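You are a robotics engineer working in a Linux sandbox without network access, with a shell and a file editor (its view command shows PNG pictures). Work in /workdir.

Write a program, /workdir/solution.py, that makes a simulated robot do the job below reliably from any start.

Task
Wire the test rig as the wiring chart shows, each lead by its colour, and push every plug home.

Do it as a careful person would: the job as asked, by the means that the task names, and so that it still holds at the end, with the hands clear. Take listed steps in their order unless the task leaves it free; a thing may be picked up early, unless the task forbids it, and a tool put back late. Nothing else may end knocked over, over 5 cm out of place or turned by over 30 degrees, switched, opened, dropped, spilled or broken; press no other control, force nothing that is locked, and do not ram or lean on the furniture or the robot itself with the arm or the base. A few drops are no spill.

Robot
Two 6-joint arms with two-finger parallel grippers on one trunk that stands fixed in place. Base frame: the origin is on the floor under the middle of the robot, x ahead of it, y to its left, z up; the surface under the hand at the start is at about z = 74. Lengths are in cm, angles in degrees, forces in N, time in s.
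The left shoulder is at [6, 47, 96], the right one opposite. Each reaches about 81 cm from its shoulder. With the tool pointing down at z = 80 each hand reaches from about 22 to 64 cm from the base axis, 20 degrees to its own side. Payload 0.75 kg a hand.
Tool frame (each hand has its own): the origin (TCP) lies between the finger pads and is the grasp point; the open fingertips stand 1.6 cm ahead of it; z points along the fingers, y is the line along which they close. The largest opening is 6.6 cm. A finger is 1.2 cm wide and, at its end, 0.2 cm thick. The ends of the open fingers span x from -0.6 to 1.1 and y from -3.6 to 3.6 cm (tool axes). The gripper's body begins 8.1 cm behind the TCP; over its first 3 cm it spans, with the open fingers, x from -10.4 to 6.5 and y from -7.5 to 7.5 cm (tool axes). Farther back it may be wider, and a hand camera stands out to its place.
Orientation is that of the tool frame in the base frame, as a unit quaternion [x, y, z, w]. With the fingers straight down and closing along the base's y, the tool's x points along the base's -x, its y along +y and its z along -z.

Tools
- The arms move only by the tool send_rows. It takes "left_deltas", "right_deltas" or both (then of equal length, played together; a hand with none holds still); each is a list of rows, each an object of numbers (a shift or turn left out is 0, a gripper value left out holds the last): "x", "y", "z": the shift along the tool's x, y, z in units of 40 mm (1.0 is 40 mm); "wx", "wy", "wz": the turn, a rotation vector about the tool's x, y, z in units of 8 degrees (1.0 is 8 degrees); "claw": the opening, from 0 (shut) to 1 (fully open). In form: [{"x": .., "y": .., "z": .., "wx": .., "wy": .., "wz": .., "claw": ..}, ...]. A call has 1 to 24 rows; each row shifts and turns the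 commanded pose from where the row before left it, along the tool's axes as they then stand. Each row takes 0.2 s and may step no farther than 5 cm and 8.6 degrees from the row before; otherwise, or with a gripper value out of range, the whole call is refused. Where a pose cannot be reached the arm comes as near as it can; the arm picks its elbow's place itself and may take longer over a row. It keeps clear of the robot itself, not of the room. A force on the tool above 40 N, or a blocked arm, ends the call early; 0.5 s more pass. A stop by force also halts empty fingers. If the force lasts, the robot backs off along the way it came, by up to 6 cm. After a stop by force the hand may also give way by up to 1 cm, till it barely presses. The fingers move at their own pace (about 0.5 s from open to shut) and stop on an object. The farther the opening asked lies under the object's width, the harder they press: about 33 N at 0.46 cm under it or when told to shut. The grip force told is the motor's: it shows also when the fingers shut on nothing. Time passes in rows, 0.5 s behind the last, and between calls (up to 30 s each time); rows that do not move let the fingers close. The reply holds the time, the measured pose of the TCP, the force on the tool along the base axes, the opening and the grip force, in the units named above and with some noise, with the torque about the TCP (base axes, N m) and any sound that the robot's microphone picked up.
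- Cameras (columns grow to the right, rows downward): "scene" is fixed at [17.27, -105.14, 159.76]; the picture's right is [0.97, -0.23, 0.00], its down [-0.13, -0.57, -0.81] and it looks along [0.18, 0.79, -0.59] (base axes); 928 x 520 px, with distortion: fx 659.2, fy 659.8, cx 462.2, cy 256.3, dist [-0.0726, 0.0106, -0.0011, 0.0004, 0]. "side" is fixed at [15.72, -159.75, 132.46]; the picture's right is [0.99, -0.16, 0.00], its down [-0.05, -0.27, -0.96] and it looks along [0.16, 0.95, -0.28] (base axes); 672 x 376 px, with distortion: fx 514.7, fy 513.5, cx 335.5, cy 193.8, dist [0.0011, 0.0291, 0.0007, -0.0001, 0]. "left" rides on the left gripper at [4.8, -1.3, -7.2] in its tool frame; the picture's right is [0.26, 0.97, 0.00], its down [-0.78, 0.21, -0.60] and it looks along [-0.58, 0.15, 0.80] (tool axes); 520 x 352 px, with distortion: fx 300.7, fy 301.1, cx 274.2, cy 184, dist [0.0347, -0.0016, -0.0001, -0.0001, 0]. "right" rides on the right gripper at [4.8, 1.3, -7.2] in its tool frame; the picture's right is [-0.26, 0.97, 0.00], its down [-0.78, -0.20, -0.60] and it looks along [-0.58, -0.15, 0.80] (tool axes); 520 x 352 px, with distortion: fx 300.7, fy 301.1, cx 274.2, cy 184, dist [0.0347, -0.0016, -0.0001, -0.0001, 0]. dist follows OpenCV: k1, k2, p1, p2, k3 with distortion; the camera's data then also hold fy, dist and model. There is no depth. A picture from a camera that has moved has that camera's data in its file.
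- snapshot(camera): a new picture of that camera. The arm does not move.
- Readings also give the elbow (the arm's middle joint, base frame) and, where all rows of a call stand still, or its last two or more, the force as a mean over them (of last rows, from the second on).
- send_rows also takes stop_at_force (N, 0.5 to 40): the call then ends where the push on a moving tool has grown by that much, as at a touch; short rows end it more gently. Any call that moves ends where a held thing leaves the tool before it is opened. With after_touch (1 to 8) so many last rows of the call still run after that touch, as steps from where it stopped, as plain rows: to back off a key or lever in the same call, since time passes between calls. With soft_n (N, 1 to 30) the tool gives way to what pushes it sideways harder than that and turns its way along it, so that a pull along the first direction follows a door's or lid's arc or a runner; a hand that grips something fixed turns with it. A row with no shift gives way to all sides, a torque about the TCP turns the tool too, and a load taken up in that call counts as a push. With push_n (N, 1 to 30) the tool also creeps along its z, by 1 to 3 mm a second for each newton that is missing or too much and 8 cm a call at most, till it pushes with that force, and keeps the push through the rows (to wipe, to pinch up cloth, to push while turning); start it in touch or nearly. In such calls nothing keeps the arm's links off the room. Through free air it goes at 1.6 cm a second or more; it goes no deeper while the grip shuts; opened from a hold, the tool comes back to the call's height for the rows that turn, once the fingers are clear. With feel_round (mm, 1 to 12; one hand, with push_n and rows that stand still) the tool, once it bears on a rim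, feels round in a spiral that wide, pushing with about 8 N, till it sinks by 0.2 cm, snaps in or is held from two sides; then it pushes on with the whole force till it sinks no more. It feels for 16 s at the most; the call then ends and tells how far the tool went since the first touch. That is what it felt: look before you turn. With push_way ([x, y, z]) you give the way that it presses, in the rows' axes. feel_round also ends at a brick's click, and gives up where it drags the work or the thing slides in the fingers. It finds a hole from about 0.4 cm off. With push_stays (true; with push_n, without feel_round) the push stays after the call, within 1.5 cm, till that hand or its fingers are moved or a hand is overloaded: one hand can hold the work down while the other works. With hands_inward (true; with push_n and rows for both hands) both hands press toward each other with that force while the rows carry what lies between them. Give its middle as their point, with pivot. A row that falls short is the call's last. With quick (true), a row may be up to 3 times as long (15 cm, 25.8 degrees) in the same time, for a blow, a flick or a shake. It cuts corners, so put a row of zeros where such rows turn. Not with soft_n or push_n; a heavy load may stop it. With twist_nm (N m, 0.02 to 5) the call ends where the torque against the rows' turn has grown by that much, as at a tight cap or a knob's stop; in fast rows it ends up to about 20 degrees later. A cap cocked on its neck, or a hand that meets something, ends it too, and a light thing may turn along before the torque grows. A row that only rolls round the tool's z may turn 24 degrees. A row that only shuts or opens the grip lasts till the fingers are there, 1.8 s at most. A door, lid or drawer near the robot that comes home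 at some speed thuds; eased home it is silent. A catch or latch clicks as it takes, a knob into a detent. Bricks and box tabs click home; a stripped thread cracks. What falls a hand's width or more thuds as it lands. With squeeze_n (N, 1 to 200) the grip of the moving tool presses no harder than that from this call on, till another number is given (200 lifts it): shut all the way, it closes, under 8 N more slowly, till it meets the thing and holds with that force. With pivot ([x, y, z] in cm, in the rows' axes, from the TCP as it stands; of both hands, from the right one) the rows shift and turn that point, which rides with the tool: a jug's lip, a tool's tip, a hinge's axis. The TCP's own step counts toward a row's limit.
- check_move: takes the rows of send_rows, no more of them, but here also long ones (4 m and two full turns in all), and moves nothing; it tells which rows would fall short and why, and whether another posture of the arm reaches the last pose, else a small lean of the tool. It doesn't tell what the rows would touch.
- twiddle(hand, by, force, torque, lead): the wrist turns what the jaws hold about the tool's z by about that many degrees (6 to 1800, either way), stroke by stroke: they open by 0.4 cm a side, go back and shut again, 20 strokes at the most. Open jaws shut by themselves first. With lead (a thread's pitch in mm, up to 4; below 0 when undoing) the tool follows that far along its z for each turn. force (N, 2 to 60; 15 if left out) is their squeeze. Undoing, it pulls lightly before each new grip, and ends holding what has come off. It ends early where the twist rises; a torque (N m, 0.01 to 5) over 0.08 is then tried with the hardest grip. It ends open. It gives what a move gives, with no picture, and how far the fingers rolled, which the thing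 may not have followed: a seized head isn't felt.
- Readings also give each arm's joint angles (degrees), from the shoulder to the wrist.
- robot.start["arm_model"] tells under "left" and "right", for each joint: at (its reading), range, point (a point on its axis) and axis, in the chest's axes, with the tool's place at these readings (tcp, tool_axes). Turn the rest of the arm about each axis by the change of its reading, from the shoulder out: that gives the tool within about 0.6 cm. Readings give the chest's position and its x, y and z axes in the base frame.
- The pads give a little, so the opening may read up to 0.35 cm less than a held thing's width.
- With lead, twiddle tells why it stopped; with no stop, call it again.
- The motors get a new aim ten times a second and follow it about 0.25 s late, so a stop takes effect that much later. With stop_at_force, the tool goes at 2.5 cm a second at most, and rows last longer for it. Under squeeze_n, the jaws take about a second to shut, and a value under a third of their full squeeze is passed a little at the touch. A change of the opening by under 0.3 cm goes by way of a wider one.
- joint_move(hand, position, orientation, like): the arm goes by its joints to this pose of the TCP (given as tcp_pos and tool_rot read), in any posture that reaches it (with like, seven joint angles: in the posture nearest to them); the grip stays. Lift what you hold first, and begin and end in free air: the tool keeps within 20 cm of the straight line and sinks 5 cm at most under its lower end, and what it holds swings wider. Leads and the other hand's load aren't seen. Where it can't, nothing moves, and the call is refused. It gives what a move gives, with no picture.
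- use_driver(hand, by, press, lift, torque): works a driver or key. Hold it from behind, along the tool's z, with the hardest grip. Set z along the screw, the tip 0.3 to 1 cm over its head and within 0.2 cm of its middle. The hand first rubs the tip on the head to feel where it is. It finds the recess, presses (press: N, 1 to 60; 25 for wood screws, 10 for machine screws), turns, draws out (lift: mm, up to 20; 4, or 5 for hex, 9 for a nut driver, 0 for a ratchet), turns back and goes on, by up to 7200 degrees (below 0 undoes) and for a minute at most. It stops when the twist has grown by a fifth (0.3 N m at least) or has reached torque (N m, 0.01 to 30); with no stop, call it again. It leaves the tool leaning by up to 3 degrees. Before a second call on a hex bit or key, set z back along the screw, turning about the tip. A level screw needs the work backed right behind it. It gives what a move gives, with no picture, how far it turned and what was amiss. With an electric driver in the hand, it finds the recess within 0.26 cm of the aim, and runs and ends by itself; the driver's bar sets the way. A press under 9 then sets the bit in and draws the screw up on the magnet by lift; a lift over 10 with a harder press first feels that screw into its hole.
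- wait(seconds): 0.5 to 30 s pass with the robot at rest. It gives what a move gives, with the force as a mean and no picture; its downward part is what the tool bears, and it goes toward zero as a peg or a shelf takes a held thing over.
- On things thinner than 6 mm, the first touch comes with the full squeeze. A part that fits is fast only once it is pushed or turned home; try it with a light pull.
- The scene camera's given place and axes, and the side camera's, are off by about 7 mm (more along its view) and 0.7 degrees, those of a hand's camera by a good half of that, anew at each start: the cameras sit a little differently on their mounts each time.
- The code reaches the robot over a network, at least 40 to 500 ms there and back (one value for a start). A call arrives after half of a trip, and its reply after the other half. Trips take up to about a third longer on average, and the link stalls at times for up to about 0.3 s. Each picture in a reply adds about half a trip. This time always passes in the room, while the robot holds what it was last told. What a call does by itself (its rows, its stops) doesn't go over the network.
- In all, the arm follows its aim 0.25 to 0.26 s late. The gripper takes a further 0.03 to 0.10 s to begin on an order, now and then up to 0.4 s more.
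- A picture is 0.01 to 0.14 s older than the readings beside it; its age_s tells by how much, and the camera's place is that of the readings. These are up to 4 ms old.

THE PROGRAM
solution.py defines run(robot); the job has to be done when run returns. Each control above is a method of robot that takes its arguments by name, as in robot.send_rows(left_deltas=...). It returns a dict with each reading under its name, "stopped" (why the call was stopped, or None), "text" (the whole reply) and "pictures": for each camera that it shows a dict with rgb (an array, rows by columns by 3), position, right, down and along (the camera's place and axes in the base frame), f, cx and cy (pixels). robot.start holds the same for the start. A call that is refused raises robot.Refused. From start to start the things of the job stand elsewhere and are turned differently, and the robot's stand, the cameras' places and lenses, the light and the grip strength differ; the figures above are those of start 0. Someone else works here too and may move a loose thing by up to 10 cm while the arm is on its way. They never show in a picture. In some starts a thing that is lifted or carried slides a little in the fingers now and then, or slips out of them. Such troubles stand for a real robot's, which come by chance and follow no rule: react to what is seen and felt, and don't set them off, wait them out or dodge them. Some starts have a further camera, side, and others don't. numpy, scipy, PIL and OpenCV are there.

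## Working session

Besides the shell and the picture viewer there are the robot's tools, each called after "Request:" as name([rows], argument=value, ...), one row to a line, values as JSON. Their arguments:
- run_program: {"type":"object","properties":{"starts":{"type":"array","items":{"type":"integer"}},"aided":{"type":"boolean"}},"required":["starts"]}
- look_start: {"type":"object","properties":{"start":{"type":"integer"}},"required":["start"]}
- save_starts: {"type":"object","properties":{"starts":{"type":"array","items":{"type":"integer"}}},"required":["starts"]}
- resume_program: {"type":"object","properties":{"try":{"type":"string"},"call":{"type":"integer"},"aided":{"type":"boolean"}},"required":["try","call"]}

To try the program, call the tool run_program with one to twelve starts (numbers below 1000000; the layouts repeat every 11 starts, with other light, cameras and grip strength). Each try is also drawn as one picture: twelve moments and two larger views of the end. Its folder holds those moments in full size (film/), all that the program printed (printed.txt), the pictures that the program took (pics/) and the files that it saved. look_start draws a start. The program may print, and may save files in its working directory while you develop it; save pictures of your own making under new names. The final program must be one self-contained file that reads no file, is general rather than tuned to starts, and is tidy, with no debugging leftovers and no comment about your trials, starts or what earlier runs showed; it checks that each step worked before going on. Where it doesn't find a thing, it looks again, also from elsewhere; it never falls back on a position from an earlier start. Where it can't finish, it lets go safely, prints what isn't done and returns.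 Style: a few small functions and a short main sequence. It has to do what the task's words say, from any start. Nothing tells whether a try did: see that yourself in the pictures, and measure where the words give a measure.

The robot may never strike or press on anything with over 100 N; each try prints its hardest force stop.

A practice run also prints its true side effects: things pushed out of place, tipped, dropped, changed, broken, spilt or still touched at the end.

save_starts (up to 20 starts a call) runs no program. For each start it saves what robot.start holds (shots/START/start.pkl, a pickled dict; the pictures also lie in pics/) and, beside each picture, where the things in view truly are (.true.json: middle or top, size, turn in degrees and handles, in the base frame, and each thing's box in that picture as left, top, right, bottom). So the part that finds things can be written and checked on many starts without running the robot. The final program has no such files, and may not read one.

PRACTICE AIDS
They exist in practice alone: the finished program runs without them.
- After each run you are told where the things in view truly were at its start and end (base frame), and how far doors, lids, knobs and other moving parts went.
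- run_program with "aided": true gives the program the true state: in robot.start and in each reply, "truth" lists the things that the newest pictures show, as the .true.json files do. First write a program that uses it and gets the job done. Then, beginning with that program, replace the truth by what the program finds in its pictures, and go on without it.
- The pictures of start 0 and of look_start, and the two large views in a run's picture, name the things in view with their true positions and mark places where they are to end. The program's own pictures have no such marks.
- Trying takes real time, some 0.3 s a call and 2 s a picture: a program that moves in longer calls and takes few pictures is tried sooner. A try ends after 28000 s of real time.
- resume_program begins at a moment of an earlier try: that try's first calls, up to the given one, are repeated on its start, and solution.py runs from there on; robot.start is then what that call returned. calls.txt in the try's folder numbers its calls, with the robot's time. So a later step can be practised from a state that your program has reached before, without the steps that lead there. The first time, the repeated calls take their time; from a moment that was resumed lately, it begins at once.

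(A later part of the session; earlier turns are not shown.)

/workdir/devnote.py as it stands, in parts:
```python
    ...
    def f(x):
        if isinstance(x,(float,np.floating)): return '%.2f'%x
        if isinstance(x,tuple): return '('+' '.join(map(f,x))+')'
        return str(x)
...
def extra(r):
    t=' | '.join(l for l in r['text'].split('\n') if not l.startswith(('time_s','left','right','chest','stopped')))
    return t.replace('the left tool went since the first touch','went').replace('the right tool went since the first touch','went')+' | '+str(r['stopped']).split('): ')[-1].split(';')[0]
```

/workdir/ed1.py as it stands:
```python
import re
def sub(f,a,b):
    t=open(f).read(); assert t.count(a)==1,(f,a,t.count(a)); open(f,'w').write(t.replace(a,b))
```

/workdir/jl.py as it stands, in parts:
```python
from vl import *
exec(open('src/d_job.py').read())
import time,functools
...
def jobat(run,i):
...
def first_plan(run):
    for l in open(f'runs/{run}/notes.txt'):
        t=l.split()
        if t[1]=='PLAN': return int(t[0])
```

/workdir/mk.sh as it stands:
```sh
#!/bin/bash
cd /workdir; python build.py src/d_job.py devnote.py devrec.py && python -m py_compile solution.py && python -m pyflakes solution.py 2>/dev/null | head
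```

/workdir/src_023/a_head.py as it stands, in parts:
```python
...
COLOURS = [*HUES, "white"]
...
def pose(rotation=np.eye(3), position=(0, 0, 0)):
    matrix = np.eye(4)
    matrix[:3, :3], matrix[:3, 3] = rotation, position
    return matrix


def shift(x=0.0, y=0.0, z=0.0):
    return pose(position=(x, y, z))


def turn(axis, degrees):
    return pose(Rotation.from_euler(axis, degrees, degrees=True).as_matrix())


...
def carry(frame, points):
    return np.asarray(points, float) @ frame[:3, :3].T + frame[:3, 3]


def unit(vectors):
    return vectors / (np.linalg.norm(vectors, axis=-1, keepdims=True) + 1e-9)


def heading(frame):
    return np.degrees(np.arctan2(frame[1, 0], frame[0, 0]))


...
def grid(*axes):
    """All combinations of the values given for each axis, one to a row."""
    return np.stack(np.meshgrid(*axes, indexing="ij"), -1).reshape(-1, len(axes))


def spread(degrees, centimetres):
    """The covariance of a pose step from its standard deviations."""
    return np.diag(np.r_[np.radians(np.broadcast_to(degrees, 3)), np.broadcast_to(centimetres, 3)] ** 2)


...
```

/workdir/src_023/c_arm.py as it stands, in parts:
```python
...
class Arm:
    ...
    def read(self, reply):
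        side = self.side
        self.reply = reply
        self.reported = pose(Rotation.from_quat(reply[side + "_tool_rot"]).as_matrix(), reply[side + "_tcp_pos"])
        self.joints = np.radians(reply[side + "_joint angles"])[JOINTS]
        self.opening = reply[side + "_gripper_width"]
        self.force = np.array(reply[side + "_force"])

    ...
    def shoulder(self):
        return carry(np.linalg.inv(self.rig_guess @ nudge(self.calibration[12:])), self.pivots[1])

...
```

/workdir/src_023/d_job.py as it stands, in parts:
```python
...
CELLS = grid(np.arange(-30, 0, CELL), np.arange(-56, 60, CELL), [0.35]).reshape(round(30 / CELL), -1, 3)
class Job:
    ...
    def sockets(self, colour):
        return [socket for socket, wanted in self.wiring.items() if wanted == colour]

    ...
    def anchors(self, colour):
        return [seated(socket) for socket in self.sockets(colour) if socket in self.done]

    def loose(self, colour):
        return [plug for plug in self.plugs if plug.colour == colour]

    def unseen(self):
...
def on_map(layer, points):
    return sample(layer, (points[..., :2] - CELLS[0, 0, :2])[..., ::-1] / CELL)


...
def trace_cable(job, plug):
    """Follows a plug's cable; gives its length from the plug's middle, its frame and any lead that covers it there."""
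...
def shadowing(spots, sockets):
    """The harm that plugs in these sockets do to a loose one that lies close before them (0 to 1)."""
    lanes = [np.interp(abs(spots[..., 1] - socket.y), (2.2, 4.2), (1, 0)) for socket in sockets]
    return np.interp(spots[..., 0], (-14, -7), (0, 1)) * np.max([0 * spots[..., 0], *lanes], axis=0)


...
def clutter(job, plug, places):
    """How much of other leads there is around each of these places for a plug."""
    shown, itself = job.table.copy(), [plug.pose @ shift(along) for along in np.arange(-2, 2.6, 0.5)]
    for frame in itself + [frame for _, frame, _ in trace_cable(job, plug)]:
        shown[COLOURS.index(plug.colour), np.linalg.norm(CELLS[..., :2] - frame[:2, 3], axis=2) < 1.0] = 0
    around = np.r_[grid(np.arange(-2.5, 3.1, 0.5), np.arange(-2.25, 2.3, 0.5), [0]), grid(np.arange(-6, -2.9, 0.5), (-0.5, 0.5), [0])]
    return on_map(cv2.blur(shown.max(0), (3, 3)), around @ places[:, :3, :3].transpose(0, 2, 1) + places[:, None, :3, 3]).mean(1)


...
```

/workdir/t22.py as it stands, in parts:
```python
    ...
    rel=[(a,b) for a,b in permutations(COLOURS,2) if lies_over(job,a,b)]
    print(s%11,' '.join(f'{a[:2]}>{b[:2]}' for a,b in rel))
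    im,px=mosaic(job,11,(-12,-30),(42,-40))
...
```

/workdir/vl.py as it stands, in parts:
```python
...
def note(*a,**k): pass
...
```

```bash
cd /workdir && ls runs | tr '\n' ' ' | tail -c 900; cat > t28.py <<'E'
from jl import *
import sys
def course(job,colour):
    halves=[np.array([carry(p.pose,(a,0,0))[:2] for a in np.arange(1.7,-2,-0.5)]+[f[:2,3] for _,f,_ in trace_cable(job,p)]) for p in sorted(job.loose(colour),key=lambda p:-p.pose[1,3])]
    return np.r_[halves[0],halves[1][::-1]] if len(halves)>1 else halves[0]
def cross(a,b): return a[...,0]*b[...,1]-a[...,1]*b[...,0]
def meetings(first,second):
    a,b=np.diff(first,axis=0)[:,None],np.diff(second,axis=0)[None]
    way=second[None,:-1]-first[:-1,None]; det=cross(a,b)+1e-12
    s,t=cross(way,b)/det,cross(way,a)/det
    return np.argwhere((s>=0)&(s<1)&(t>=0)&(t<1)&(np.linalg.norm(a,axis=2)<6)&(np.linalg.norm(b,axis=2)<6))
def neck(job,colour,line,i):
    """width of colour across the line at its narrowest near point i"""
    d=unit(line[min(i+3,len(line)-1)]-line[max(i-2,0)])
    P=line[i]+np.arange(-1.2,1.7,0.1)[:,None,None]*d+np.arange(-0.7,0.71,0.1)[None,:,None]*(-d[1],d[0])
    m=on_map(job.table[COLOURS.index(colour)],P)
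    # widest path
    best=m[0]
    for row in m[1:]: best=np.minimum(row,cv2.dilate(best[None],np.ones((1,3),np.uint8))[0])
    return best.max(), m.sum(1).min()*0.1
for a in sys.argv[1:]:
  pre,rng=a.split(':'); lo,hi=map(int,rng.split('-'))
  for s in range(lo,hi+1):
    run=f'{pre}_start{s}'
    try: job=jobat(run,first_plan(run)+1)
    except Exception as e: print(run,e); continue
    C={c:course(job,c) for c in COLOURS if job.loose(c)}
    out=[]
    for a,b in combinations(C,2):
        for i,j in meetings(C[a],C[b]):
            na,nb=neck(job,a,C[a],i),neck(job,b,C[b],j)
            if sum(na)<sum(nb): t=f'{b[:2]}>{a[:2]}'; na,nb=nb,na
            else: t=f'{a[:2]}>{b[:2]}'
            out.append(f'{t}({C[a][i][0]:.0f},{C[a][i][1]:.0f} {na[0]:.1f}/{nb[0]:.1f} {na[1]:.2f}/{nb[1]:.2f})')
    print(s%11,s,' '.join(out),flush=True)
E
python t28.py 023:33-43 022:22-32 | sort -n
```

```text
002_start0 003_start0 003_start1 003_start10 003_start2 003_start3 003_start4 003_start5 003_start6 003_start7 003_start8 003_start9 004_start0 004_start1 004_start2 004_start7 004_start9 005_start0 006_start0 007_start0 008_start0 009_start3 010_start0 011_start0 012_start0 013_start0 014_start0 015_start0 015_start1 015_start2 015_start3 016_start0 016_start10 016_start7 017_start0 017_start1 017_start2 017_start3 018_start0 018_start1 018_start2 018_start3 019_start0 019_start1 019_start3 020_start0 020_start1 020_start10 020_start2 020_start3 020_start4 020_start5 020_start6 020_start7 020_start8 020_start9 021_start7 022_start22 022_start23 022_start24 022_start25 022_start26 022_start27 022_start28 022_start29 022_start30 022_start31 022_start32 023_start33 023_start34 023_start35 023_start36 023_start37 023_start38 023_start39 023_start40 023_start41 023_start42 023_start43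 0 22 or>bl(-27,14 0.9/0.0 0.20/0.00)
0 33 or>bl(-26,14 1.0/0.0 0.34/0.00)
1 23 or>bl(-25,19 1.0/0.0 0.34/0.00) or>bl(-23,13 1.0/0.0 0.44/0.00) wh>pu(-19,-5 0.6/0.0 0.17/0.01)
1 34 or>bl(-24,19 1.0/0.0 0.30/0.00) or>bl(-23,13 1.0/0.0 0.43/0.00) wh>pu(-18,-5 0.7/0.0 0.16/0.00)
2 24 bl>re(-21,35 1.0/0.0 0.39/0.00) re>bl(-18,36 0.8/0.0 0.24/0.00) ye>gr(-26,-30 0.0/0.0 0.00/0.00) gr>ye(-18,-32 0.7/0.0 0.19/0.00)
2 35 bl>re(-21,35 1.0/0.0 0.38/0.00) re>bl(-18,36 1.0/0.0 0.29/0.00) ye>gr(-26,-30 0.0/0.0 0.00/0.00) gr>ye(-18,-32 0.6/0.0 0.13/0.03)
3 25 bl>re(-22,29 1.0/0.0 0.33/0.00) bl>re(-13,27 0.9/0.0 0.28/0.00) ye>gr(-20,-29 1.0/0.0 0.45/0.00) ye>gr(-13,-26 1.0/0.0 0.56/0.00)
3 36 bl>re(-22,29 1.0/0.0 0.37/0.00) bl>re(-14,27 1.0/0.0 0.32/0.00) ye>gr(-20,-22 1.0/0.0 0.50/0.00) ye>gr(-22,-23 1.0/0.0 0.50/0.00) ye>gr(-20,-29 1.0/0.0 0.40/0.00) ye>gr(-13,-26 1.0/0.0 0.48/0.00)
4 26 or>bl(-15,16 1.0/0.0 0.42/0.00) bl>or(-21,20 1.0/0.0 0.36/0.00) or>bl(-26,18 0.8/0.0 0.34/0.00) or>bl(-20,13 1.0/0.0 0.42/0.00)
4 37 or>bl(-15,16 1.0/0.0 0.39/0.00) bl>or(-21,20 0.9/0.0 0.29/0.00) or>bl(-26,18 1.0/0.0 0.26/0.00) or>bl(-20,13 1.0/0.0 0.36/0.00)
5 27 or>bl(-11,9 1.0/0.0 1.30/0.00) or>bl(-19,15 1.0/0.0 0.49/0.00) or>bl(-24,12 1.0/0.0 0.41/0.00) or>bl(-17,8 1.0/0.0 0.43/0.00)
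5 38 or>bl(-11,9 1.0/0.0 1.29/0.00) or>bl(-19,15 1.0/0.0 0.44/0.00) or>bl(-24,12 1.0/0.0 0.37/0.00) or>bl(-17,8 1.0/0.0 0.43/0.00)
6 28 or>pu(-23,7 1.0/0.0 0.32/0.00) or>pu(-14,9 1.0/0.0 0.37/0.00) gr>ye(-24,-28 0.8/0.0 0.17/0.00)
6 39 or>pu(-23,6 1.0/0.0 0.40/0.00) or>pu(-14,9 1.0/0.0 0.37/0.00) gr>ye(-24,-28 0.7/0.0 0.15/0.00)
7 29 pu>or(-24,2 0.8/0.0 0.21/0.00) or>pu(-19,5 1.0/0.0 0.55/0.00) wh>ye(-14,-16 0.9/0.1 0.24/0.07) ye>wh(-24,-18 1.0/0.0 0.56/0.00)
7 40 pu>or(-24,2 0.8/0.0 0.24/0.00) or>pu(-19,5 1.0/0.0 0.42/0.00) wh>ye(-14,-16 0.9/0.1 0.25/0.04) ye>wh(-24,-19 1.0/0.0 0.58/0.00)
8 30 wh>pu(-15,-3 0.9/0.0 0.28/0.00)
8 41 wh>pu(-15,-3 0.5/0.0 0.10/0.00)
9 31 or>pu(-25,4 1.0/0.8 0.46/0.39) wh>ye(-16,-13 0.9/0.0 0.26/0.01) wh>ye(-22,-16 0.9/0.0 0.26/0.03)
9 42 or>pu(-25,4 1.0/0.8 0.48/0.36) wh>ye(-16,-13 0.9/0.0 0.27/0.03) wh>ye(-22,-16 0.9/0.1 0.27/0.07)
10 32 bl>or(-22,8 0.0/0.0 0.00/0.00) or>pu(-21,8 1.0/0.0 0.49/0.00) or>pu(-26,3 0.0/0.0 0.00/0.00) pu>or(-20,1 0.7/0.0 0.30/0.06) pu>or(-12,6 0.8/0.0 0.24/0.00) ye>wh(-24,-20 1.0/0.0 0.53/0.00) pu>bl(-23,9 0.9/0.0 0.39/0.00) pu>bl(-16,7 0.8/0.0 0.39/0.00)
10 43 bl>or(-22,8 0.0/0.0 0.00/0.00) or>pu(-20,8 1.0/0.0 0.49/0.00) pu>or(-12,6 0.8/0.0 0.25/0.00) ye>wh(-24,-20 1.0/0.0 0.53/0.00) pu>bl(-23,9 0.9/0.0 0.42/0.00) pu>bl(-16,7 0.8/0.0 0.37/0.00)
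```

```bash
cd /workdir && cat build.py | head -30; cat devnote.py; python - <<'E'
t=open('src/d_job.py').read()
import re
for m in re.finditer(r'^# -{10,} .*$',t,re.M): print(t[:m.start()].count('\n')+1,m.group())
E
sed -n 150,329p src/b2_plugs.py
```

```text
import sys
mods=['src/a_head.py','src/b_view.py','src/b2_plugs.py','src/c_arm.py']+sys.argv[1:]
open('solution.py','w').write(''.join(open(m).read() for m in mods))

import time

NOTES=[]
def note(*a,quiet=False):
    def f(x):
        if isinstance(x,(float,np.floating)): return '%.2f'%x
        if isinstance(x,tuple): return '('+' '.join(map(f,x))+')'
        return str(x)
    if not quiet:
        n=len(REC.log)-1 if 'REC' in globals() else 0
        with open('notes.txt','a') as o: print(n,*map(f,a),file=o)
def extra(r):
    t=' | '.join(l for l in r['text'].split('\n') if not l.startswith(('time_s','left','right','chest','stopped')))
    return t.replace('the left tool went since the first touch','went').replace('the right tool went since the first touch','went')+' | '+str(r['stopped']).split('): ')[-1].split(';')[0]
3 # ---------------------------------------------------------------- what is known
140 # ---------------------------------------------------------------- getting to know the place
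193 # ---------------------------------------------------------------- grips
353 # ---------------------------------------------------------------- planning
577 # ---------------------------------------------------------------- handling the plugs

    def __init__(self, view, colour, kind):
        self.view, self.colour, self.kind = copy(view), colour, kind
        others = np.max([view.maps[other] for other in HUES if other != colour], axis=0)
        self.likeness = view.maps[colour]
        self.view.clear = view.clear * (others < 0.7)
        self.edges = 100 * (np.log(view.rgb.mean(2) + 20) * 2 if colour == "white" else self.likeness)

    def share(self, pixels):
        """How much of the colour these pixels show, along their last axis; hidden ones count as doubtful."""
        seen = self.view.sees(pixels)
        return ((sample(self.likeness, pixels) * seen).sum(-1) + 0.25) / (seen.sum(-1) + 0.5)

    def fit(self, guess, covariance, reach):
        """Refines a plug's pose in the camera's axes."""
        return fit_outline(self.view, self.edges, guess, lambda frame: plug_outline(frame, self.kind), covariance,
                           (reach, reach * 0.6, 3, 2))

    def filled(self, frame):
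        """How well the colour fills the body of a plug, given in the camera's axes."""
        return self.share(self.view.pixels(frame, plug_probes(self.kind)[0]))

    def solid(self, frame):
        """The same for close views, where white plugs are too large to stand out from their surroundings."""
        return 1.0 if self.colour == "white" else self.filled(frame)

    def trailing(self, frame):
        """How well the colour goes on behind a plug, given in the camera's axes."""
        tail = np.array([(-BODY / 2 - back, side, 0) for back in np.linspace(0.3, 1.9, 9) for side in (-0.1, 0.1)])
        return self.share(self.view.pixels(frame, tail[beside_body(tail, np.linalg.inv(frame)[:3, 3], self.kind)]))


def plug_probes(kind):
    """Points on a plug's body, on its tail, off its ends and along each of its sides."""
    make = MAKES[kind]
    side, top = make.width / 2, make.height / 2
    body = [(x, y, top - 0.1) for x in np.linspace(-1.15, 1.15, 6) for y in np.linspace(-1, 1, 3) * (side - 0.22)]
    tail = [(-BODY / 2 - back, 0, -0.05 * back) for back in (0.5, 0.8, 1.1, 1.5, 2.0, 2.5)]
    ends = [(x, y, top) for x in (1.8, 2.3) for y in (-0.4, 0.4)] + [(x, y, 0) for x in (-2.2, -2.7) for y in (-0.7, 0.7)]
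    sides = [[(x, y, 0) for x in np.linspace(-1.4, 1.4, 4)] for y in (-side - 0.7, side + 0.7)]
    return [np.array(points) for points in (body, tail, ends, *sides)]


def guess_plugs(tint, spot):
    """Lying poses near a spot that explain a colour well, each with how well it does."""
    offsets = np.linspace(-1.2, 1.2, 11)
    yaw, x, y = grid(np.arange(0, 360, 8), offsets + spot[0], offsets + spot[1]).T
    turns = Rotation.from_euler("z", yaw[:, None], degrees=True).as_matrix()
    places = np.c_[x, y, np.full(len(x), MAKES[tint.kind].height / 2)]
    pixels = [tint.view.project(probes @ turns.transpose(0, 2, 1) + places[:, None]) for probes in plug_probes(tint.kind)]
    body, tail, ends, *sides = map(tint.share, pixels)
    score = body + 0.5 * tail - 0.6 * ends - 0.5 * np.min(sides, 0) - 0.1 * np.max(sides, 0)
    score += 0.3 * (tint.view.sees(pixels[0]).mean(1) - 1)
    apart = np.linalg.norm(places - places[score.argmax()], axis=1) > 1.1
    return [(pose(turns[best], places[best]), score[best]) for best in (score.argmax(), (score * apart).argmax())]


def thick_spots(tint):
    """Places on the table where a colour is wider than a cable."""
    view, cell = tint.view, 0.125
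    eye = view.pose[:3, 3]
    radius = min(1.8 * eye[2], 40)
    x, y = np.meshgrid(np.arange(eye[0] - radius / 2, min(eye[0] + radius, 0), cell),
                       np.arange(eye[1] - radius, eye[1] + radius, cell))
    cells = np.dstack([x, y, np.full(x.shape, 0.65)])
    shown = sample(tint.likeness * view.clear, view.project(cells), cv2.BORDER_CONSTANT) > 0.5
    shown &= np.hypot(x - eye[0], y - eye[1]) < radius
    mask = cv2.morphologyEx(shown.astype(np.uint8), cv2.MORPH_CLOSE, np.ones((3, 3), np.uint8))
    depth = cv2.distanceTransform(np.pad(mask, 1), cv2.DIST_L2, 5)[1:-1, 1:-1] * cell
    depth, spots = cv2.GaussianBlur(depth, (0, 0), 1.0), []
    while depth.max() > 0.38 and len(spots) < 8:
        spots.append(cells[np.unravel_index(depth.argmax(), depth.shape)])
        depth[np.hypot(x - spots[-1][0], y - spots[-1][1]) < 1.4] = 0
    return spots


def likelihood(tint, fit):
    """How well a fitted plug matches the picture (0 to 1); a side that touches its twin shows no edge."""
    outline = plug_outline(fit.pose, tint.kind)
    shown = tint.view.sees(tint.view.pixels(fit.pose, outline.points))
    merged = sample(tint.likeness, tint.view.pixels(fit.pose, outline.points + 0.25 * outline.outward)) > 0.6
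    edges = min(fit.share / (1 - min(0.7 * (merged & shown).sum() / max(shown.sum(), 1), 0.25)), 1)
    return edges * min(shown.mean() / 0.8, 1)


def lying_plug(tint, guess):
    """The pose and quality of a plug that lies about here, turned round if its cable leaves by the other end."""
    view = tint.view
    reach = max(4, 100 / np.linalg.norm(guess[:3, 3] - view.pose[:3, 3]))
    fit = tint.fit(np.linalg.solve(view.pose, guess), spread((3, 2, 8), (0.4, 0.4, 0.06)), reach)
    ends = fit.pose, fit.pose @ turn("z", 180)
    trailing = [tint.trailing(end) for end in ends]
    if trailing[1] - trailing[0] > np.interp(guess[0, 3], (-7, -4), (0, 0.4)) * guess[0, 0]:
        fit = tint.fit(ends[1], spread((3, 2, 5), (0.3, 0.3, 0.06)), 4)
    return view.pose @ fit.pose, likelihood(tint, fit) * tint.filled(fit.pose) * min(0.5 + np.ptp(trailing), 1)


def shapes(kind):
    """The ways that a kind of plug can lie and look, each with its likelihood."""
    return [(shape, 1.0 if shape == kind else 0.85) for shape in MAKES if shape.startswith(kind)]


def find_plugs(view, colour, kind, least):
    """The plugs of one colour that lie on the table in this view, the clearest first."""
    if view.pose[0, 3] > -1:
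        return []
    tint, guesses, fitted, plugs = Tint(view, colour, kind), [], [], []
    scored = [each for spot in thick_spots(tint) for each in guess_plugs(tint, spot)]
    for guess, score in sorted(scored, key=lambda each: -each[1]):
        if score > 0.6 and guess[0, 3] < -0.6 and all(distance(guess, other) > 0.8 for other in guesses):
            guesses.append(guess)
    for shape, weight in shapes(kind):
        tint = Tint(view, colour, shape)
        for guess in guesses:
            found, quality = lying_plug(tint, shift(z=MAKES[shape].height / 2 - guess[2, 3]) @ guess)
            fitted.append(Plug(colour, kind, found, weight * quality, view))
    for plug in sorted(fitted, key=lambda each: -each.quality):
        if plug.quality > least and not any(overlap(plug, other) for other in plugs):
            plugs.append(plug)
    return plugs


def overlap(plug, other):
    x, y, _ = abs(np.linalg.solve(plug.pose, other.pose)[:3, 3])
    return x < BODY - 0.3 and y < 0.8 * MAKES[plug.kind].width


def plug_in_depth(view, plug):
    """The true pose of a plug that was taken to lie on the table, from a second view; None if that doesn't show it.

    A white plug's edges are faint against the table, so it takes more to overrule the first view.
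    """
    sight = plug.view.pose[:3, 3] - plug.pose[:3, 3]
    flat = shift(*plug.pose[:3, 3]) @ turn("z", heading(plug.pose))
    faint = plug.colour == "white"
    best, raised = (0.4, plug.pose if faint and plug.quality > 0.45 else None), 0.6 if faint else 0.8
    for shape, weight in shapes(plug.kind):
        tint = Tint(view, plug.colour, shape)
        for height, pitch in [(0, 0), *grid(np.arange(0.4, 3.7, 0.5), (0, 20, -20))]:
            guess = np.linalg.solve(view.pose, shift(*sight * height / sight[2]) @ flat @ turn("y", pitch))
            fit = tint.fit(guess, spread((12, 10, 8), 0.25) if height else spread((4, 4, 6), (0.25, 0.25, 0.06)), 7)
            quality = weight * likelihood(tint, fit) * tint.solid(fit.pose) * (raised if height else 1)
            if quality > best[0] and abs(dip(view.pose @ fit.pose)) < 35:
                best = quality, view.pose @ fit.pose
    note("depth", best[0], best[1] is not None and step_between(flat, best[1]) * (57, 57, 57, 1, 1, 1))
    return best[1]


def held_plug(view, plug, expected):
    """The pose in the camera's axes of a plug between the fingers, which may have slid or tipped there."""
    tint = Tint(view, plug.colour, plug.kind)
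    best = (0.35, expected)
    for along, up, pitch in [(0, 0, 0), (0.5, 0, 0), (-0.5, 0, 0), (0, -0.4, 0), (0, 0, 15), (0, 0, -15)]:
        guess = expected @ shift(along, 0, up) @ turn("y", pitch)
        fit = tint.fit(guess, spread((1, 4, 1), (0.25, 0.04, 0.15)), 9)
        quality = fit.share * tint.solid(fit.pose) * (0.9 if along or up or pitch else 1)
        if quality > best[0]:
            best = quality, fit.pose
    note("held", best[0])
    return best[1]


def socket_gap(view, socket, colour):
    """How far a plug stands out of its socket: infinite if it is gone, None if this view doesn't tell."""
    tint, home = Tint(view, colour, socket.kind), np.linalg.solve(view.pose, seated(socket))
    hole = view.project([(0, socket.y + y, SOCKET_Z + z) for y in (-0.1, 0.1) for z in (-0.1, 0.1)])
    sight = unit(np.linalg.inv(home)[:3, 3])
    if not tint.view.sees(hole).all() or home[2, 3] > 27 or sight[0] > -0.25 or sight[2] < 0.25:
        return None
    plate = view.project([(0, socket.y + y, SOCKET_Z + 0.9) for y in (-1.15, 1.15)])
    if tint.share(hole) < 0.3 and sample(view.rgb, hole).mean() < 0.6 * sample(view.rgb, plate).mean():
        return np.inf
    if home[2, 3] > 22 or not view.sees(view.pixels(home, body_corners(socket.kind))).all():
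        return None
    fits = [tint.fit(home @ shift(-gap), spread((1.5, 4, 4), (0.3, 0.1, 0.03)), 6) for gap in (0, 0.6)]
    fit = fits[0] if fits[0].agreeing > 0.9 * fits[1].agreeing else fits[1]
    front = carry(view.pose @ fit.pose, (BODY / 2, 0, 0))
    note("seat", socket.name, fit.agreeing, fit.share, tint.filled(fit.pose), front - (0, socket.y, SOCKET_Z), heading(view.pose @ fit.pose), home[2, 3])
    return -front[0] - 0.08 * (colour == "white") if fit.share > 0.5 and fit.agreeing >= 15 else None
```

```bash
cd /workdir && python - <<'E'
L=open('src/d_job.py').read().split('\n')
open('src/d_job.py','w').write('\n'.join(L[:351])+'\n')
open('src/e_plan.py','w').write('\n'.join(L[351:575])+'\n')
open('src/f_work.py','w').write('\n'.join(L[575:]))
E
sed -i 's#src/d_job.py devnote#src/d_job.py src/e_lie.py src/e_plan.py src/f_work.py devnote#' mk.sh
sed -i "s#^exec(open('src/d_job.py').read())#for _m in ('d_job','e_lie','e_plan','f_work'): exec(compile(open(f'src/{_m}.py').read(),_m,'exec'))#" jl.py
cat > src/e_lie.py <<'E'

# ---------------------------------------------------------------- how the leads lie

# A goal for a plug on the table, and the point about which its cable swings on the way, with the length to spare.
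Goal = namedtuple("Goal", "place pivot slack")
Crossing = namedtuple("Crossing", "index other on_top")
STRETCH = 33.0


def course(job, colour):
    """The line of a lead on the table, from its left loose plug's nose to its right one's."""
    halves = [np.array([carry(plug.pose, (along, 0, 0))[:2] for along in np.arange(1.7, -2, -0.5)]
                       + [frame[:2, 3] for _, frame, _ in trace_cable(job, plug)]) for plug in job.loose(colour)]
    return np.concatenate([halves[0], *(half[::-1] for half in halves[1:])])


def meetings(first, second):
    """The pairs of indices at which two lines cross, leaving out the second one's long gaps."""
    def area(one, other):
        return one[..., 0] * other[..., 1] - one[..., 1] * other[..., 0]

    steps, others, apart = np.diff(first, axis=0)[:, None], np.diff(second, axis=0), second[:-1] - first[:-1, None]
    shares = np.array([area(apart, others), area(apart, steps)]) / (area(steps, others) + 1e-12)
    return np.argwhere(((shares >= 0) & (shares < 1)).all(0) & (np.linalg.norm(others, axis=1) < 6))


def unbroken(job, colour, line, index):
    """How surely a lead shows without a gap where its line passes this point (0 to 1)."""
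    way = unit(line[min(index + 3, len(line) - 1)] - line[max(index - 2, 0)])
    patch = line[index] + grid(np.arange(-1.2, 1.65, 0.1), np.linspace(-0.7, 0.7, 15)) @ (way, (-way[1], way[0]))
    reached = np.ones(15, np.float32)
    for row in on_map(job.table[COLOURS.index(colour)], patch).reshape(-1, 15):
        reached = np.minimum(row, cv2.dilate(reached, np.ones(3, np.uint8)).ravel())
    return reached.max()


def crossings(job, lines):
    """For each lead, where it passes over or under another one, in order along its line."""
    found = {colour: [] for colour in lines}
    for first, second in combinations(lines, 2):
        for here, there in meetings(lines[first], lines[second]):
            lead = unbroken(job, first, lines[first], here) - unbroken(job, second, lines[second], there)
            if abs(lead) > 0.3:
                found[first].append(Crossing(here, second, lead > 0))
                found[second].append(Crossing(there, first, lead < 0))
    return {colour: sorted(passes) for colour, passes in found.items()}


def clutter(job, plug, places):
    """How much of other leads there is around each of these places for a plug."""
    shown, itself = job.table.copy(), [plug.pose @ shift(along) for along in np.arange(-2, 2.6, 0.5)]
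    for frame in itself + [frame for _, frame, _ in trace_cable(job, plug)]:
        shown[COLOURS.index(plug.colour), np.linalg.norm(CELLS[..., :2] - frame[:2, 3], axis=2) < 1.0] = 0
    around = np.r_[grid(np.arange(-2.5, 3.1, 0.5), np.arange(-2.25, 2.3, 0.5), [0]), grid(np.arange(-6, -2.9, 0.5), (-0.5, 0.5), [0])]
    return on_map(cv2.blur(shown.max(0), (3, 3)), around @ places[:, :3, :3].transpose(0, 2, 1) + places[:, None, :3, 3]).mean(1)


def shadowing(spots, sockets):
    """The harm that plugs in these sockets do to a loose one that lies close before them (0 to 1)."""
    lanes = [np.interp(abs(spots[..., 1] - socket.y), (2.2, 4.2), (1, 0)) for socket in sockets]
    return np.interp(spots[..., 0], (-14, -7), (0, 1)) * np.max([0 * spots[..., 0], *lanes], axis=0)


def folds(job, plug, line, passes, lines):
    """Ways to take the free end of a woven lead off its partner, by swinging it about where it first lies under."""
    under = [each for each in passes if not each.on_top]
    partners = {each.other for each in under}
    freed = {each.other for each in passes if each.index < under[0].index} & partners if under else None
    if not freed:
        return
    pivot = line[under[0].index]
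    length = np.linalg.norm(np.diff(line[3:under[0].index + 1], axis=0), axis=1).sum()
    places = np.array([shift(*pivot) @ turn("z", yaw) @ shift(share * length) for yaw, share in grid(np.arange(-60, 61, 2.0), (0.9, 1, 1.1))])
    places = places[(places[:, 0, 3] < -4) & (abs(places[:, 1, 3]) < 51)]
    left = sum(each.on_top and each.other in freed for each in passes if each.index > under[0].index)
    above = {plug.colour: 4, **dict.fromkeys(partners, 10)}
    rest = {**lines, plug.colour: line[under[0].index:]}
    for place, crowd in zip(places, clutter(job, plug, places) if len(places) else []):
        end = np.array([pivot + 1.5 * place[:2, 0], place[:2, 3] + 2 * place[:2, 0]])
        cost = sum(above.get(colour, 0.7) * len(meetings(end, other)) for colour, other in rest.items())
        cost += 20 * crowd + 1.5 * left + 0.05 * length + 0.01 * abs(heading(place)) + 2.4 * shadowing(place[:2, 3], job.done)
        yield cost + 2 * job.setbacks[plug.colour, "folded"], plug, Goal(place, np.r_[pivot, 0], 0.85 * length)


def unweaving(job, lines, passes):
    """The plugs that can be laid so as to part two leads that are hooked into each other, the best first."""
    ways = []
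    for colour, line in lines.items():
        backwards = [each._replace(index=len(line) - 2 - each.index) for each in passes[colour][::-1]]
        for plug, its_line, its_passes in zip(job.loose(colour), (line, line[::-1]), (passes[colour], backwards)):
            ways += sorted(folds(job, plug, its_line, its_passes, lines), key=lambda way: way[0])[:1]
    note("folds", " ".join("%s(%.0f,%.0f)>(%.0f,%.0f,%.0f) %.1f" % (p.colour[:2], *p.pose[:2, 3], *g.place[:2, 3], heading(g.place), c) for c, p, g in ways), quiet=not ways)
    return [(plug, goal) for cost, plug, goal in sorted(ways, key=lambda way: way[0]) if cost < 9]


# ---------------------------------------------------------------- the order of work

# Where a lead's left and right plug lie, in y alone.
Lie = namedtuple("Lie", "colour left right")
ROOM = 5.5


def nearness(gap):
    return min(max((ROOM - gap) / 3, 0), 1)


def middle(lie):
    return (lie.left + lie.right) / 2


def between(y, first, second):
    return (y - first) * (y - second) < 0


def relayed(job, start, end):
    """Whether a plug has to change hands on its way between these places in y."""
    divide = np.mean([arm.shoulder[1] for arm in job.arms])
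    return between(divide, start, end) and min(abs(start - divide), abs(end - divide)) > 4


class Outlook:
    """A rough model of the table that finds an order of wiring and laying aside in which no plug gets buried.

    Costs count in moves of one plug. A state is the set of the loose leads' lies.
    """

    def __init__(self, job, lines, passes):
        self.job, self.divide = job, np.mean([arm.shoulder[1] for arm in job.arms])
        self.loops = {colour: Lie(colour, *(socket.y for socket in job.sockets(colour))) for colour in set(job.wiring.values())}
        self.start = frozenset(Lie(colour, *(job.loose(colour)[end].pose[1, 3] for end in (0, -1))) for colour in lines)
        self.spread = {colour: (line[:, 1].max(), line[:, 1].min()) for colour, line in lines.items()}
        self.covers = {(colour, each.other) for colour in passes for each in passes[colour] if each.on_top}
        self.passing, self.conflict, self.fetching = cache(self.passing), cache(self.conflict), cache(self.fetching)

    def relays(self, starts, ends, leeway):
        return sum(between(self.divide, start, end) and abs(start - self.divide) > 4 and abs(end - self.divide) > leeway
                   for start, end in zip(starts, ends))

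    def passing(self, lie, target, other):
        """The harm that a lead does to another loose one by being taken to this y, from under it or over it."""
        left, right = self.spread[lie.colour]
        covered = lie in self.start and ((other.colour, lie.colour) in self.covers if other in self.start
                                         else other.left > right - 1 and other.right < left + 1)
        across = between(middle(other), middle(lie), target)
        return 1.5 * covered + across * (3.5 if covered else 0.5)

    def conflict(self, lie, other):
        """The harm that wiring a lead does to another that is still loose."""
        loop = self.loops[lie.colour]
        burial = sum(nearness(max(y - loop.left, loop.right - y)) for y in other[1:])
        return 4 * burial + self.passing(lie, middle(loop), other)

    def fetching(self, lie):
        """The cost of wiring a lead from afar, where one plug may drag the other or the two change sides."""
        loop = self.loops[lie.colour]
        straight, crossed = max(lie.left - loop.right, loop.left - lie.right), max(lie.left - loop.left, loop.right - lie.right)
        return 0.02 * straight + min(0.3 * max(straight - STRETCH, 0) + 1.5 * self.relays(lie[1:], loop[1:], 7),
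                                     0.8 + 0.3 * max(crossed - STRETCH, 0) + 1.5 * self.relays(lie[1:], loop[:0:-1], 7))

    def shifts(self, lie, others, wired):
        """The clear places that a lead can be laid in, each with the cost of that."""
        edges = {y for each in (*others, *self.loops.values()) for y in each[1:]}
        lefts, rights = {round(y - ROOM) for y in edges} | {51}, {round(y + ROOM) for y in edges} | {-55}
        pairs = ({(y, y - ROOM) for y in lefts} | {(y + ROOM, y) for y in rights}
                 | {(y, lie.right) for y in lefts} | {(lie.left, y) for y in rights})
        for left, right in pairs:
            if not (left < 52 and right > -56 and 4 < left - right < 9):
                continue
            cost = sum(3 * nearness(max(right - other.left, other.right - left)) for other in (*others, *wired))
            if cost < 1.5:
                new, ways = Lie(lie.colour, left, right), (abs(left - lie.left), abs(right - lie.right))
                cost += sum(1 + 0.02 * way for way in ways if way) + 1.5 * self.relays(lie[1:], new[1:], 4)
                cost += 0.3 * max(left - lie.right - STRETCH, lie.left - right - STRETCH, 0)
                cost += sum(self.passing(lie, middle(new), other) for other in others)
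                cost += sum(0.5 * between(middle(loop), middle(lie), middle(new)) for loop in wired)
                yield cost + 0.7 * self.job.setbacks[lie.colour, "moved"], new

    def steps(self, state):
        """What can be done next: its cost, the lead, and its new lie unless it gets wired."""
        loose = {lie.colour for lie in state}
        wired = [loop for colour, loop in self.loops.items()
                 if self.job.anchors(colour) or colour in self.spread.keys() - loose]
        for lie in state:
            others, own = state - {lie}, middle(self.loops[lie.colour])
            cost = sum(0.5 * between(middle(loop), middle(lie), own) for loop in wired)
            yield cost + self.fetching(lie) + sum(self.conflict(lie, other) for other in others), lie, None
            if lie.left > lie.right:
                yield from ((cost, lie, new) for cost, new in self.shifts(lie, others, wired))

    def promise(self, state):
        """A guess at the cost that is still to come."""
        return (sum(map(self.fetching, state))
                + sum(min(self.conflict(one, other), self.conflict(other, one), 3) for one, other in combinations(state, 2)))

    def first_step(self, reluctance):
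        """The lead to go on with and its new lie, by a beam search; beginning with some leads costs extra."""
        beam, best = [(0, self.start, ())], (np.inf, ())
        while beam:
            reached = {}
            for spent, state, history in beam:
                for cost, lie, new in self.steps(state):
                    after, total = state - {lie} | {new} - {None}, spent + cost + (0 if history else reluctance[lie.colour])
                    if total < min(reached.get(after, (np.inf,))[0], best[0]):
                        reached[after] = total, after, (*history, (lie, new))
            if frozenset() in reached:
                best = reached.pop(frozenset())[::2]
            beam = sorted(reached.values(), key=lambda each: each[0] + self.promise(each[1]))[:100]
        note("order", best[0], " ".join(a.colour[:2] + ("(%.0f/%.0f>%.0f/%.0f)" % (*a[1:], *b[1:]) if b else "") for a, b in best[1]))
        self.best = best
        return best[1][0]
E
python - <<'E'
from ed1 import sub
sub('src/d_job.py','''        return [plug for plug in self.plugs if plug.colour == colour]
''','''        return sorted((plug for plug in self.plugs if plug.colour == colour), key=lambda plug: -plug.pose[1, 3])
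''')
E
cat > t29.py <<'E'
from jl import *
import sys,jl
jl.note=lambda *a,quiet=False: quiet or print('   ',*a)
for s in map(int,sys.argv[2:]):
    run=f'{sys.argv[1]}_start{s}'; job=jobat(run,first_plan(run)+1); t=time.time()
    lines={c:course(job,c) for c in COLOURS if job.loose(c)}; passes=crossings(job,lines)
    print(s%11,' '.join('%s %.0f/%.0f'%(c[:2],*(job.loose(c)[e].pose[1,3] for e in (0,-1))) for c in lines),{a[:2]+'>'+e.other[:2] for a in passes for e in passes[a] if e.on_top})
    unweaving(job,lines,passes); t1=time.time()
    Outlook(job,lines,passes).first_step(Counter()); print('    %.1f %.1f s'%(t1-t,time.time()-t1))
E
head -20 vl.py; python t29.py 023 33 34 35 36 37 38 39 40 41 42 43
```

```text
from rl import *
def note(*a,**k): pass
exec(src())
KIND=dict(orange='dc',red='dc',blue='net',white='usb',purple='usb',green='net',yellow='jack')
_c={}
def views(run):
    if run not in _c: _c[run]=pickle.load(open(f'runs/{run}/views.pkl','rb'))
    return _c[run]
import functools
@functools.lru_cache(4)
def logof(run): return rload(run,False)
def hull(kind): return np.r_[body_corners(kind), [(-BODY / 2 - RELIEF, y, z) for y in (-0.3, 0.3) for z in (-0.3, 0.3)]]
def getview(run,i,hide=True):
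    V=views(run); i=max(k for k in V if k<=i); d=V[i]
    pic=dict(d['lens']); pic['rgb']=cv2.imread(d['file'] or logof(run)[i][2]['pictures'][d['side']]['file'])[...,::-1].copy()
    v=View(pic,d['joints'],d['opening']); v.pose=d['pose']; v.index=i; v.tic=d['tic']; v.side=d['side']
    w=v.without(d['tic'],finger_solids(v.opening)); v.maps=w.maps=colour_maps(w)
    v.done=w.done=[s for s in SOCKETS if s.name in d['done']]
    if not hide: return v
    return w.without(np.linalg.inv(v.pose),[carry(seated(s),hull(s.kind)) for s in w.done])
Still running in the background as job /tmp/bash_jobs.1000/c2c54c0cfab4 (pid 8631).
```

```bash
cat /tmp/bash_jobs.1000/c2c54c0cfab4/stdout | tail -n +21; kill -- -$(cat /tmp/bash_jobs.1000/c2c54c0cfab4/pid)
```

```text
(no output)
```

```bash
cd /workdir && python - <<'E'
from ed1 import sub
sub('src/e_lie.py','''            if not (left < 52 and right > -56 and 4 < left - right < 9):''','''            if not (left < 52 and right > -56 and 4 < left - right < 9) or max(abs(left - lie.left), abs(right - lie.right)) < 2:''')
E
timeout 300 python -u t29.py 023 33 34 35 36 37 38 39 40 41 42 43
```

```text
0 re 41/35 or 16/10 ye -16/-21 gr -37/-43 bl 24/18 pu 5/-1 wh -7/-13 {'or>bl'}
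    order 20.073142997609118 gr(-37/-43>-42/-48) re(41/35>52/46) or ye pu(5/-1>-18/-24) bl wh pu re gr
    0.2 2.8 s
1 re 40/34 or 18/12 ye -22/-27 gr -37/-44 bl 19/13 pu 4/-1 wh -9/-14 {'or>bl', 'wh>pu'}
    order 18.20367522664502 ye(-22/-27>-49/-54) wh(-9/-14>-26/-31) pu re(40/34>52/46) or bl wh gr ye re
    0.1 2.5 s
2 re 44/38 or 18/12 ye -20/-25 gr -33/-41 bl 32/26 pu 6/-1 wh -7/-13 {'bl>re', 're>bl', 'gr>ye'}
    folds re(-7,38)>(-8,31,-20) 1.4 bl(-3,26)>(-4,15,-58) 2.1
    order 23.655294859357234 re(44/38>52/46) gr(-33/-41>-42/-48) ye wh(-7/-13>-7/-11) pu(6/-1>-18/-23) bl(32/26>6/0) or bl re wh pu gr
    1.0 2.4 s
3 re 38/33 or 11/5 ye -19/-24 gr -32/-37 bl 27/20 pu 2/-4 wh -8/-15 {'ye>gr', 'bl>re'}
    order 20.384069678142705 ye(-19/-24>-43/-48) pu(2/-4>-20/-26) or(11/5>3/-2) bl re or wh pu gr ye
    0.1 2.9 s
4 re 38/33 or 14/10 ye -17/-22 gr -38/-44 bl 26/21 pu -3/-9 wh -10/-16 {'or>bl', 'bl>or'}
    folds or(-11,14)>(-15,29,60) 4.4 or(-15,10)>(-4,44,54) 5.2 bl(-10,26)>(-7,11,-22) 5.3
    order 20.83449279851369 gr(-38/-44>-42/-48) or(14/10>14/6) re(38/33>52/46) or(14/6>38/32) bl wh ye or pu gr re
    1.4 2.7 s
5 re 44/38 or 9/6 ye -19/-24 gr -37/-43 bl 17/11 pu 5/-2 wh -7/-13 {'or>bl'}
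    order 19.221493862213265 gr(-37/-43>-42/-48) ye re(44/38>52/46) or pu(5/-2>-18/-23) bl wh pu re gr
    0.2 2.4 s
6 re 44/38 or 16/10 ye -21/-27 gr -25/-31 bl 26/20 pu 3/-3 wh -10/-16 {'or>pu', 'gr>ye'}
    order 22.94794793786662 re(44/38>52/46) or(16/10>40/34) gr(-25/-31>-42/-48) bl(26/20>28/20) ye bl(28/20>28/22) wh(-10/-16>14/9) pu wh bl or gr re
    0.1 3.5 s
7 re 41/36 or 16/11 ye -20/-25 gr -37/-43 bl 29/23 pu 4/-2 wh -8/-14 {'ye>wh', 'wh>ye', 'or>pu', 'pu>or'}
    folds or(-10,11)>(-9,1,-4) 1.0 pu(-3,-2)>(-5,-17,-58) 5.2 wh(-10,-14)>(-11,-21,-12) 1.0
    order 23.550725393667086 gr(-37/-43>-42/-48) ye re(41/36>52/46) or(16/11>40/35) wh(-8/-14>16/10) pu wh bl gr or re
    1.3 2.5 s
8 re 43/37 or 18/12 ye -23/-29 gr -36/-42 bl 34/28 pu 5/-1 wh -7/-13 {'wh>pu'}
    order 23.198786595034086 gr(-36/-42>-42/-48) ye re(43/37>52/46) bl(34/28>28/23) or(18/12>40/34) wh(-7/-13>16/10) pu gr wh bl or re
    0.2 3.4 s
9 re 39/33 or 8/2 ye -23/-28 gr -31/-37 bl 26/20 pu 3/-3 wh -6/-12 {'wh>ye'}
    order 59.76340659497782 bl(26/20>20/14) re(39/33>52/46) or gr(-31/-37>-42/-48) pu(3/-3>6/1) bl(20/14>20/12) bl(20/12>20/14) bl(20/14>20/12) bl(20/12>20/14) bl(20/14>20/12) bl(20/12>20/14) bl(20/14>20/12) bl(20/12>20/14) bl(20/14>20/12) bl(20/12>20/14) bl(20/14>20/12) bl(20/12>20/14) bl(20/14>20/12) bl(20/12>20/14) bl(20/14>20/12) bl(20/12>20/14) bl(20/14>20/12) bl(20/12>20/14) bl(20/14>20/12) bl(20/12>20/14) bl(20/14>20/12) bl(20/12>20/14) bl(20/14>20/12) bl(20/12>20/14) bl(20/14>20/12) bl(20/12>20/14) bl(20/14>20/12) bl(20/12>20/14) bl(20/14>20/12) bl(20/12>20/14) bl(20/14>20/12) bl(20/12>20/14) bl(20/14>20/12) bl(20/12>18/12) wh(-6/-12>-4/-10) ye pu(6/1>-15/-20) bl wh pu re gr
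    0.1 9.0 s
10 re 41/35 or 16/10 ye -19/-25 gr -33/-39 bl 21/16 pu 5/-1 wh -9/-14 {'pu>bl', 'ye>wh', 'or>pu', 'pu>or'}
    folds pu(-7,5)>(-13,21,60) 2.2
    order 19.587818056328704 re(41/35>52/46) ye(-19/-25>-44/-50) or wh(-9/-14>-22/-28) pu bl wh gr ye re
    0.6 2.6 s
```

```bash
cd /workdir && python - <<'E'
from ed1 import sub
sub('src/e_lie.py','''            if lie.left > lie.right:
''','''            if lie.left > lie.right and lie in self.start:
''')
t=open('src/e_lie.py').read()
a=t.index('        beam, best = [(0, self.start'); b=t.index('        note("order"')
t=t[:a]+'''        beam, best = [(0, self.start, ())], (np.inf, ())
        while beam:
            reached = [(spent + cost + (0 if history else reluctance[lie.colour]), state - {lie} | {new} - {None}, (*history, (lie, new)))
                       for spent, state, history in beam for cost, lie, new in self.steps(state)]
            best = min([best] + [each[::2] for each in reached if not each[1]], key=lambda each: each[0])
            unlike = {}
            for each in sorted(reached, key=lambda each: each[0] + self.promise(each[1])):
                if each[0] < best[0] and len(unlike) < WIDTH:
                    unlike.setdefault(frozenset((lie.colour, lie in self.start or middle(lie) // 5) for lie in each[1]), each)
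            beam = unlike.values()
'''+t[b:]
t=t.replace("self.passing, self.conflict, self.fetching = cache(self.passing), cache(self.conflict), cache(self.fetching)","self.passing, self.conflict, self.fetching, self.promise = map(cache, (self.passing, self.conflict, self.fetching, self.promise))")
t=t.replace("ROOM = 5.5\n","ROOM = 5.5\nWIDTH, CAP = 100, 3\n").replace("self.conflict(other, one), 3)","self.conflict(other, one), CAP)")
open('src/e_lie.py','w').write(t)
E
cat > t29.py <<'E'
from jl import *
import sys,jl
jl.note=lambda *a,quiet=False: quiet or print('   ',*['%.1f'%x if isinstance(x,float) else x for x in a],end=' ')
for s in map(int,sys.argv[2:]):
    run=f'{sys.argv[1]}_start{s}'; job=jobat(run,first_plan(run)+1); t=time.time()
    lines={c:course(job,c) for c in COLOURS if job.loose(c)}; passes=crossings(job,lines)
    print(s%11,' '.join('%s %.0f/%.0f'%(c[:2],*(job.loose(c)[e].pose[1,3] for e in (0,-1))) for c in lines),{a[:2]+'>'+e.other[:2] for a in passes for e in passes[a] if e.on_top})
    for jl.WIDTH,jl.CAP in ((100,3),(100,5),(600,4)):
        t1=time.time(); Outlook(job,lines,passes).first_step(Counter()); print('    %.1f s'%(time.time()-t1))
E
timeout 560 python -u t29.py 023 33 34 35 36 37 38 39 40 41 42 43
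```

```text
0 re 41/35 or 16/10 ye -16/-21 gr -37/-43 bl 24/18 pu 5/-1 wh -7/-13 {'or>bl'}
    order 20.1 gr(-37/-43>-42/-48) re(41/35>52/46) or ye pu(5/-1>-18/-24) bl wh pu re gr     1.1 s
    order 20.1 re(41/35>52/46) gr(-37/-43>-42/-48) or ye pu(5/-1>-18/-24) bl wh pu re gr     1.0 s
    order 20.1 gr(-37/-43>-42/-48) re(41/35>52/46) or ye pu(5/-1>-18/-24) bl wh pu re gr     6.0 s
1 re 40/34 or 18/12 ye -22/-27 gr -37/-44 bl 19/13 pu 4/-1 wh -9/-14 {'wh>pu', 'or>bl'}
    order 18.2 re(40/34>52/46) or ye(-22/-27>-49/-54) wh(-9/-14>-26/-31) pu bl wh gr ye re     1.1 s
    order 18.2 re(40/34>52/46) ye(-22/-27>-49/-54) wh(-9/-14>-26/-31) or pu bl wh gr ye re     1.1 s
    order 18.2 re(40/34>52/46) ye(-22/-27>-49/-54) wh(-9/-14>-26/-31) or pu bl wh gr ye re     6.2 s
2 re 44/38 or 18/12 ye -20/-25 gr -33/-41 bl 32/26 pu 6/-1 wh -7/-13 {'re>bl', 'bl>re', 'gr>ye'}
    order 23.7 re(44/38>52/46) gr(-33/-41>-42/-48) ye wh(-7/-13>-7/-11) pu(6/-1>-18/-23) bl(32/26>6/0) or bl re wh pu gr     1.5 s
    order 23.7 re(44/38>52/46) gr(-33/-41>-42/-48) ye wh(-7/-13>-7/-11) pu(6/-1>-18/-23) bl(32/26>6/0) or bl re wh pu gr     1.2 s
    order 23.7 re(44/38>52/46) gr(-33/-41>-42/-48) ye wh(-7/-13>-7/-11) pu(6/-1>-18/-23) bl(32/26>6/0) or bl re wh pu gr     5.9 s
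3 re 38/33 or 11/5 ye -19/-24 gr -32/-37 bl 27/20 pu 2/-4 wh -8/-15 {'ye>gr', 'bl>re'}
    order 19.8 ye(-19/-24>-43/-48) or(11/5>50/44) pu(2/-4>-20/-26) bl re wh pu gr ye or     1.2 s
    order 19.8 or(11/5>50/44) ye(-19/-24>-43/-48) pu(2/-4>-20/-26) bl re wh pu gr ye or     1.7 s
    order 19.8 or(11/5>50/44) ye(-19/-24>-43/-48) pu(2/-4>-20/-26) bl re wh pu gr ye or     6.2 s
4 re 38/33 or 14/10 ye -17/-22 gr -38/-44 bl 26/21 pu -3/-9 wh -10/-16 {'or>bl', 'bl>or'}
    order 22.7 gr(-38/-44>-42/-48) ye re(38/33>52/46) or(14/10>38/32) bl or wh pu gr re     1.2 s
    order 22.4 or(14/10>8/3) bl(26/21>23/18) gr(-38/-44>-42/-48) re(38/33>52/46) or bl wh ye pu re gr     1.4 s
    order 22.5 gr(-38/-44>-34/-40) ye(-17/-22>-45/-50) pu(-3/-9>-22/-28) or(14/10>2/-4) bl re or wh pu gr ye     7.4 s
5 re 44/38 or 9/6 ye -19/-24 gr -37/-43 bl 17/11 pu 5/-2 wh -7/-13 {'or>bl'}
    order 19.2 re(44/38>52/46) gr(-37/-43>-42/-48) ye or pu(5/-2>-18/-23) bl wh pu re gr     1.1 s
    order 19.2 re(44/38>52/46) gr(-37/-43>-42/-48) ye or pu(5/-2>-18/-23) bl wh pu re gr     1.0 s
    order 19.2 re(44/38>52/46) gr(-37/-43>-42/-48) ye or pu(5/-2>-18/-23) bl wh pu re gr     6.5 s
6 re 44/38 or 16/10 ye -21/-27 gr -25/-31 bl 26/20 pu 3/-3 wh -10/-16 {'or>pu', 'gr>ye'}
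    order 21.6 re(44/38>52/46) or(16/10>40/34) gr(-25/-31>-34/-40) ye(-21/-27>-45/-50) pu(3/-3>-22/-28) bl or wh pu gr ye re     1.0 s
    order 21.6 re(44/38>52/46) gr(-25/-31>-34/-40) ye(-21/-27>-45/-50) or(16/10>40/34) pu(3/-3>-22/-28) bl or wh pu gr ye re     1.0 s
    order 21.6 re(44/38>52/46) or(16/10>40/34) gr(-25/-31>-34/-40) ye(-21/-27>-45/-50) pu(3/-3>-22/-28) bl or wh pu gr ye re     6.7 s
7 re 41/36 or 16/11 ye -20/-25 gr -37/-43 bl 29/23 pu 4/-2 wh -8/-14 {'ye>wh', 'wh>ye', 'or>pu', 'pu>or'}
    order 23.6 gr(-37/-43>-42/-48) ye re(41/36>52/46) or(16/11>40/35) wh(-8/-14>16/10) pu wh bl gr or re     1.8 s
    order 23.6 re(41/36>52/46) or(16/11>40/35) gr(-37/-43>-42/-48) wh(-8/-14>16/10) ye pu wh bl gr or re     1.2 s
    order 23.6 gr(-37/-43>-42/-48) re(41/36>52/46) or(16/11>40/35) ye wh(-8/-14>16/10) pu wh bl gr or re     6.3 s
8 re 43/37 or 18/12 ye -23/-29 gr -36/-42 bl 34/28 pu 5/-1 wh -7/-13 {'wh>pu'}
    order 22.5 ye(-23/-29>-50/-55) wh(-7/-13>-24/-30) pu re(43/37>52/46) bl(34/28>6/1) or bl wh gr ye re     1.2 s
    order 22.5 re(43/37>52/46) ye(-23/-29>-50/-55) wh(-7/-13>-24/-30) pu bl(34/28>6/1) or bl wh gr ye re     1.8 s
    order 22.5 re(43/37>52/46) ye(-23/-29>-50/-55) wh(-7/-13>-24/-30) pu bl(34/28>6/1) or bl wh gr ye re     6.9 s
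9 re 39/33 or 8/2 ye -23/-28 gr -31/-37 bl 26/20 pu 3/-3 wh -6/-12 {'wh>ye'}
    order 21.4 bl(26/20>23/18) re(39/33>52/46) or ye(-23/-28>-50/-55) pu(3/-3>-20/-26) bl wh pu gr ye re     1.4 s
    order 21.4 bl(26/20>23/18) re(39/33>52/46) or ye(-23/-28>-50/-55) pu(3/-3>-20/-26) bl wh pu gr ye re     1.2 s
    order 21.4 bl(26/20>23/18) re(39/33>52/46) or ye(-23/-28>-50/-55) pu(3/-3>-20/-26) bl wh pu gr ye re     7.6 s
10 re 41/35 or 16/10 ye -19/-25 gr -33/-39 bl 21/16 pu 5/-1 wh -9/-14 {'ye>wh', 'pu>bl', 'or>pu', 'pu>or'}
    order 19.6 re(41/35>52/46) or ye(-19/-25>-44/-50) wh(-9/-14>-22/-28) pu bl wh gr ye re     1.2 s
    order 19.6 re(41/35>52/46) ye(-19/-25>-44/-50) wh(-9/-14>-22/-28) or pu bl wh gr ye re     1.2 s
    order 19.6 re(41/35>52/46) or ye(-19/-25>-44/-50) wh(-9/-14>-22/-28) pu bl wh gr ye re     7.3 s
```

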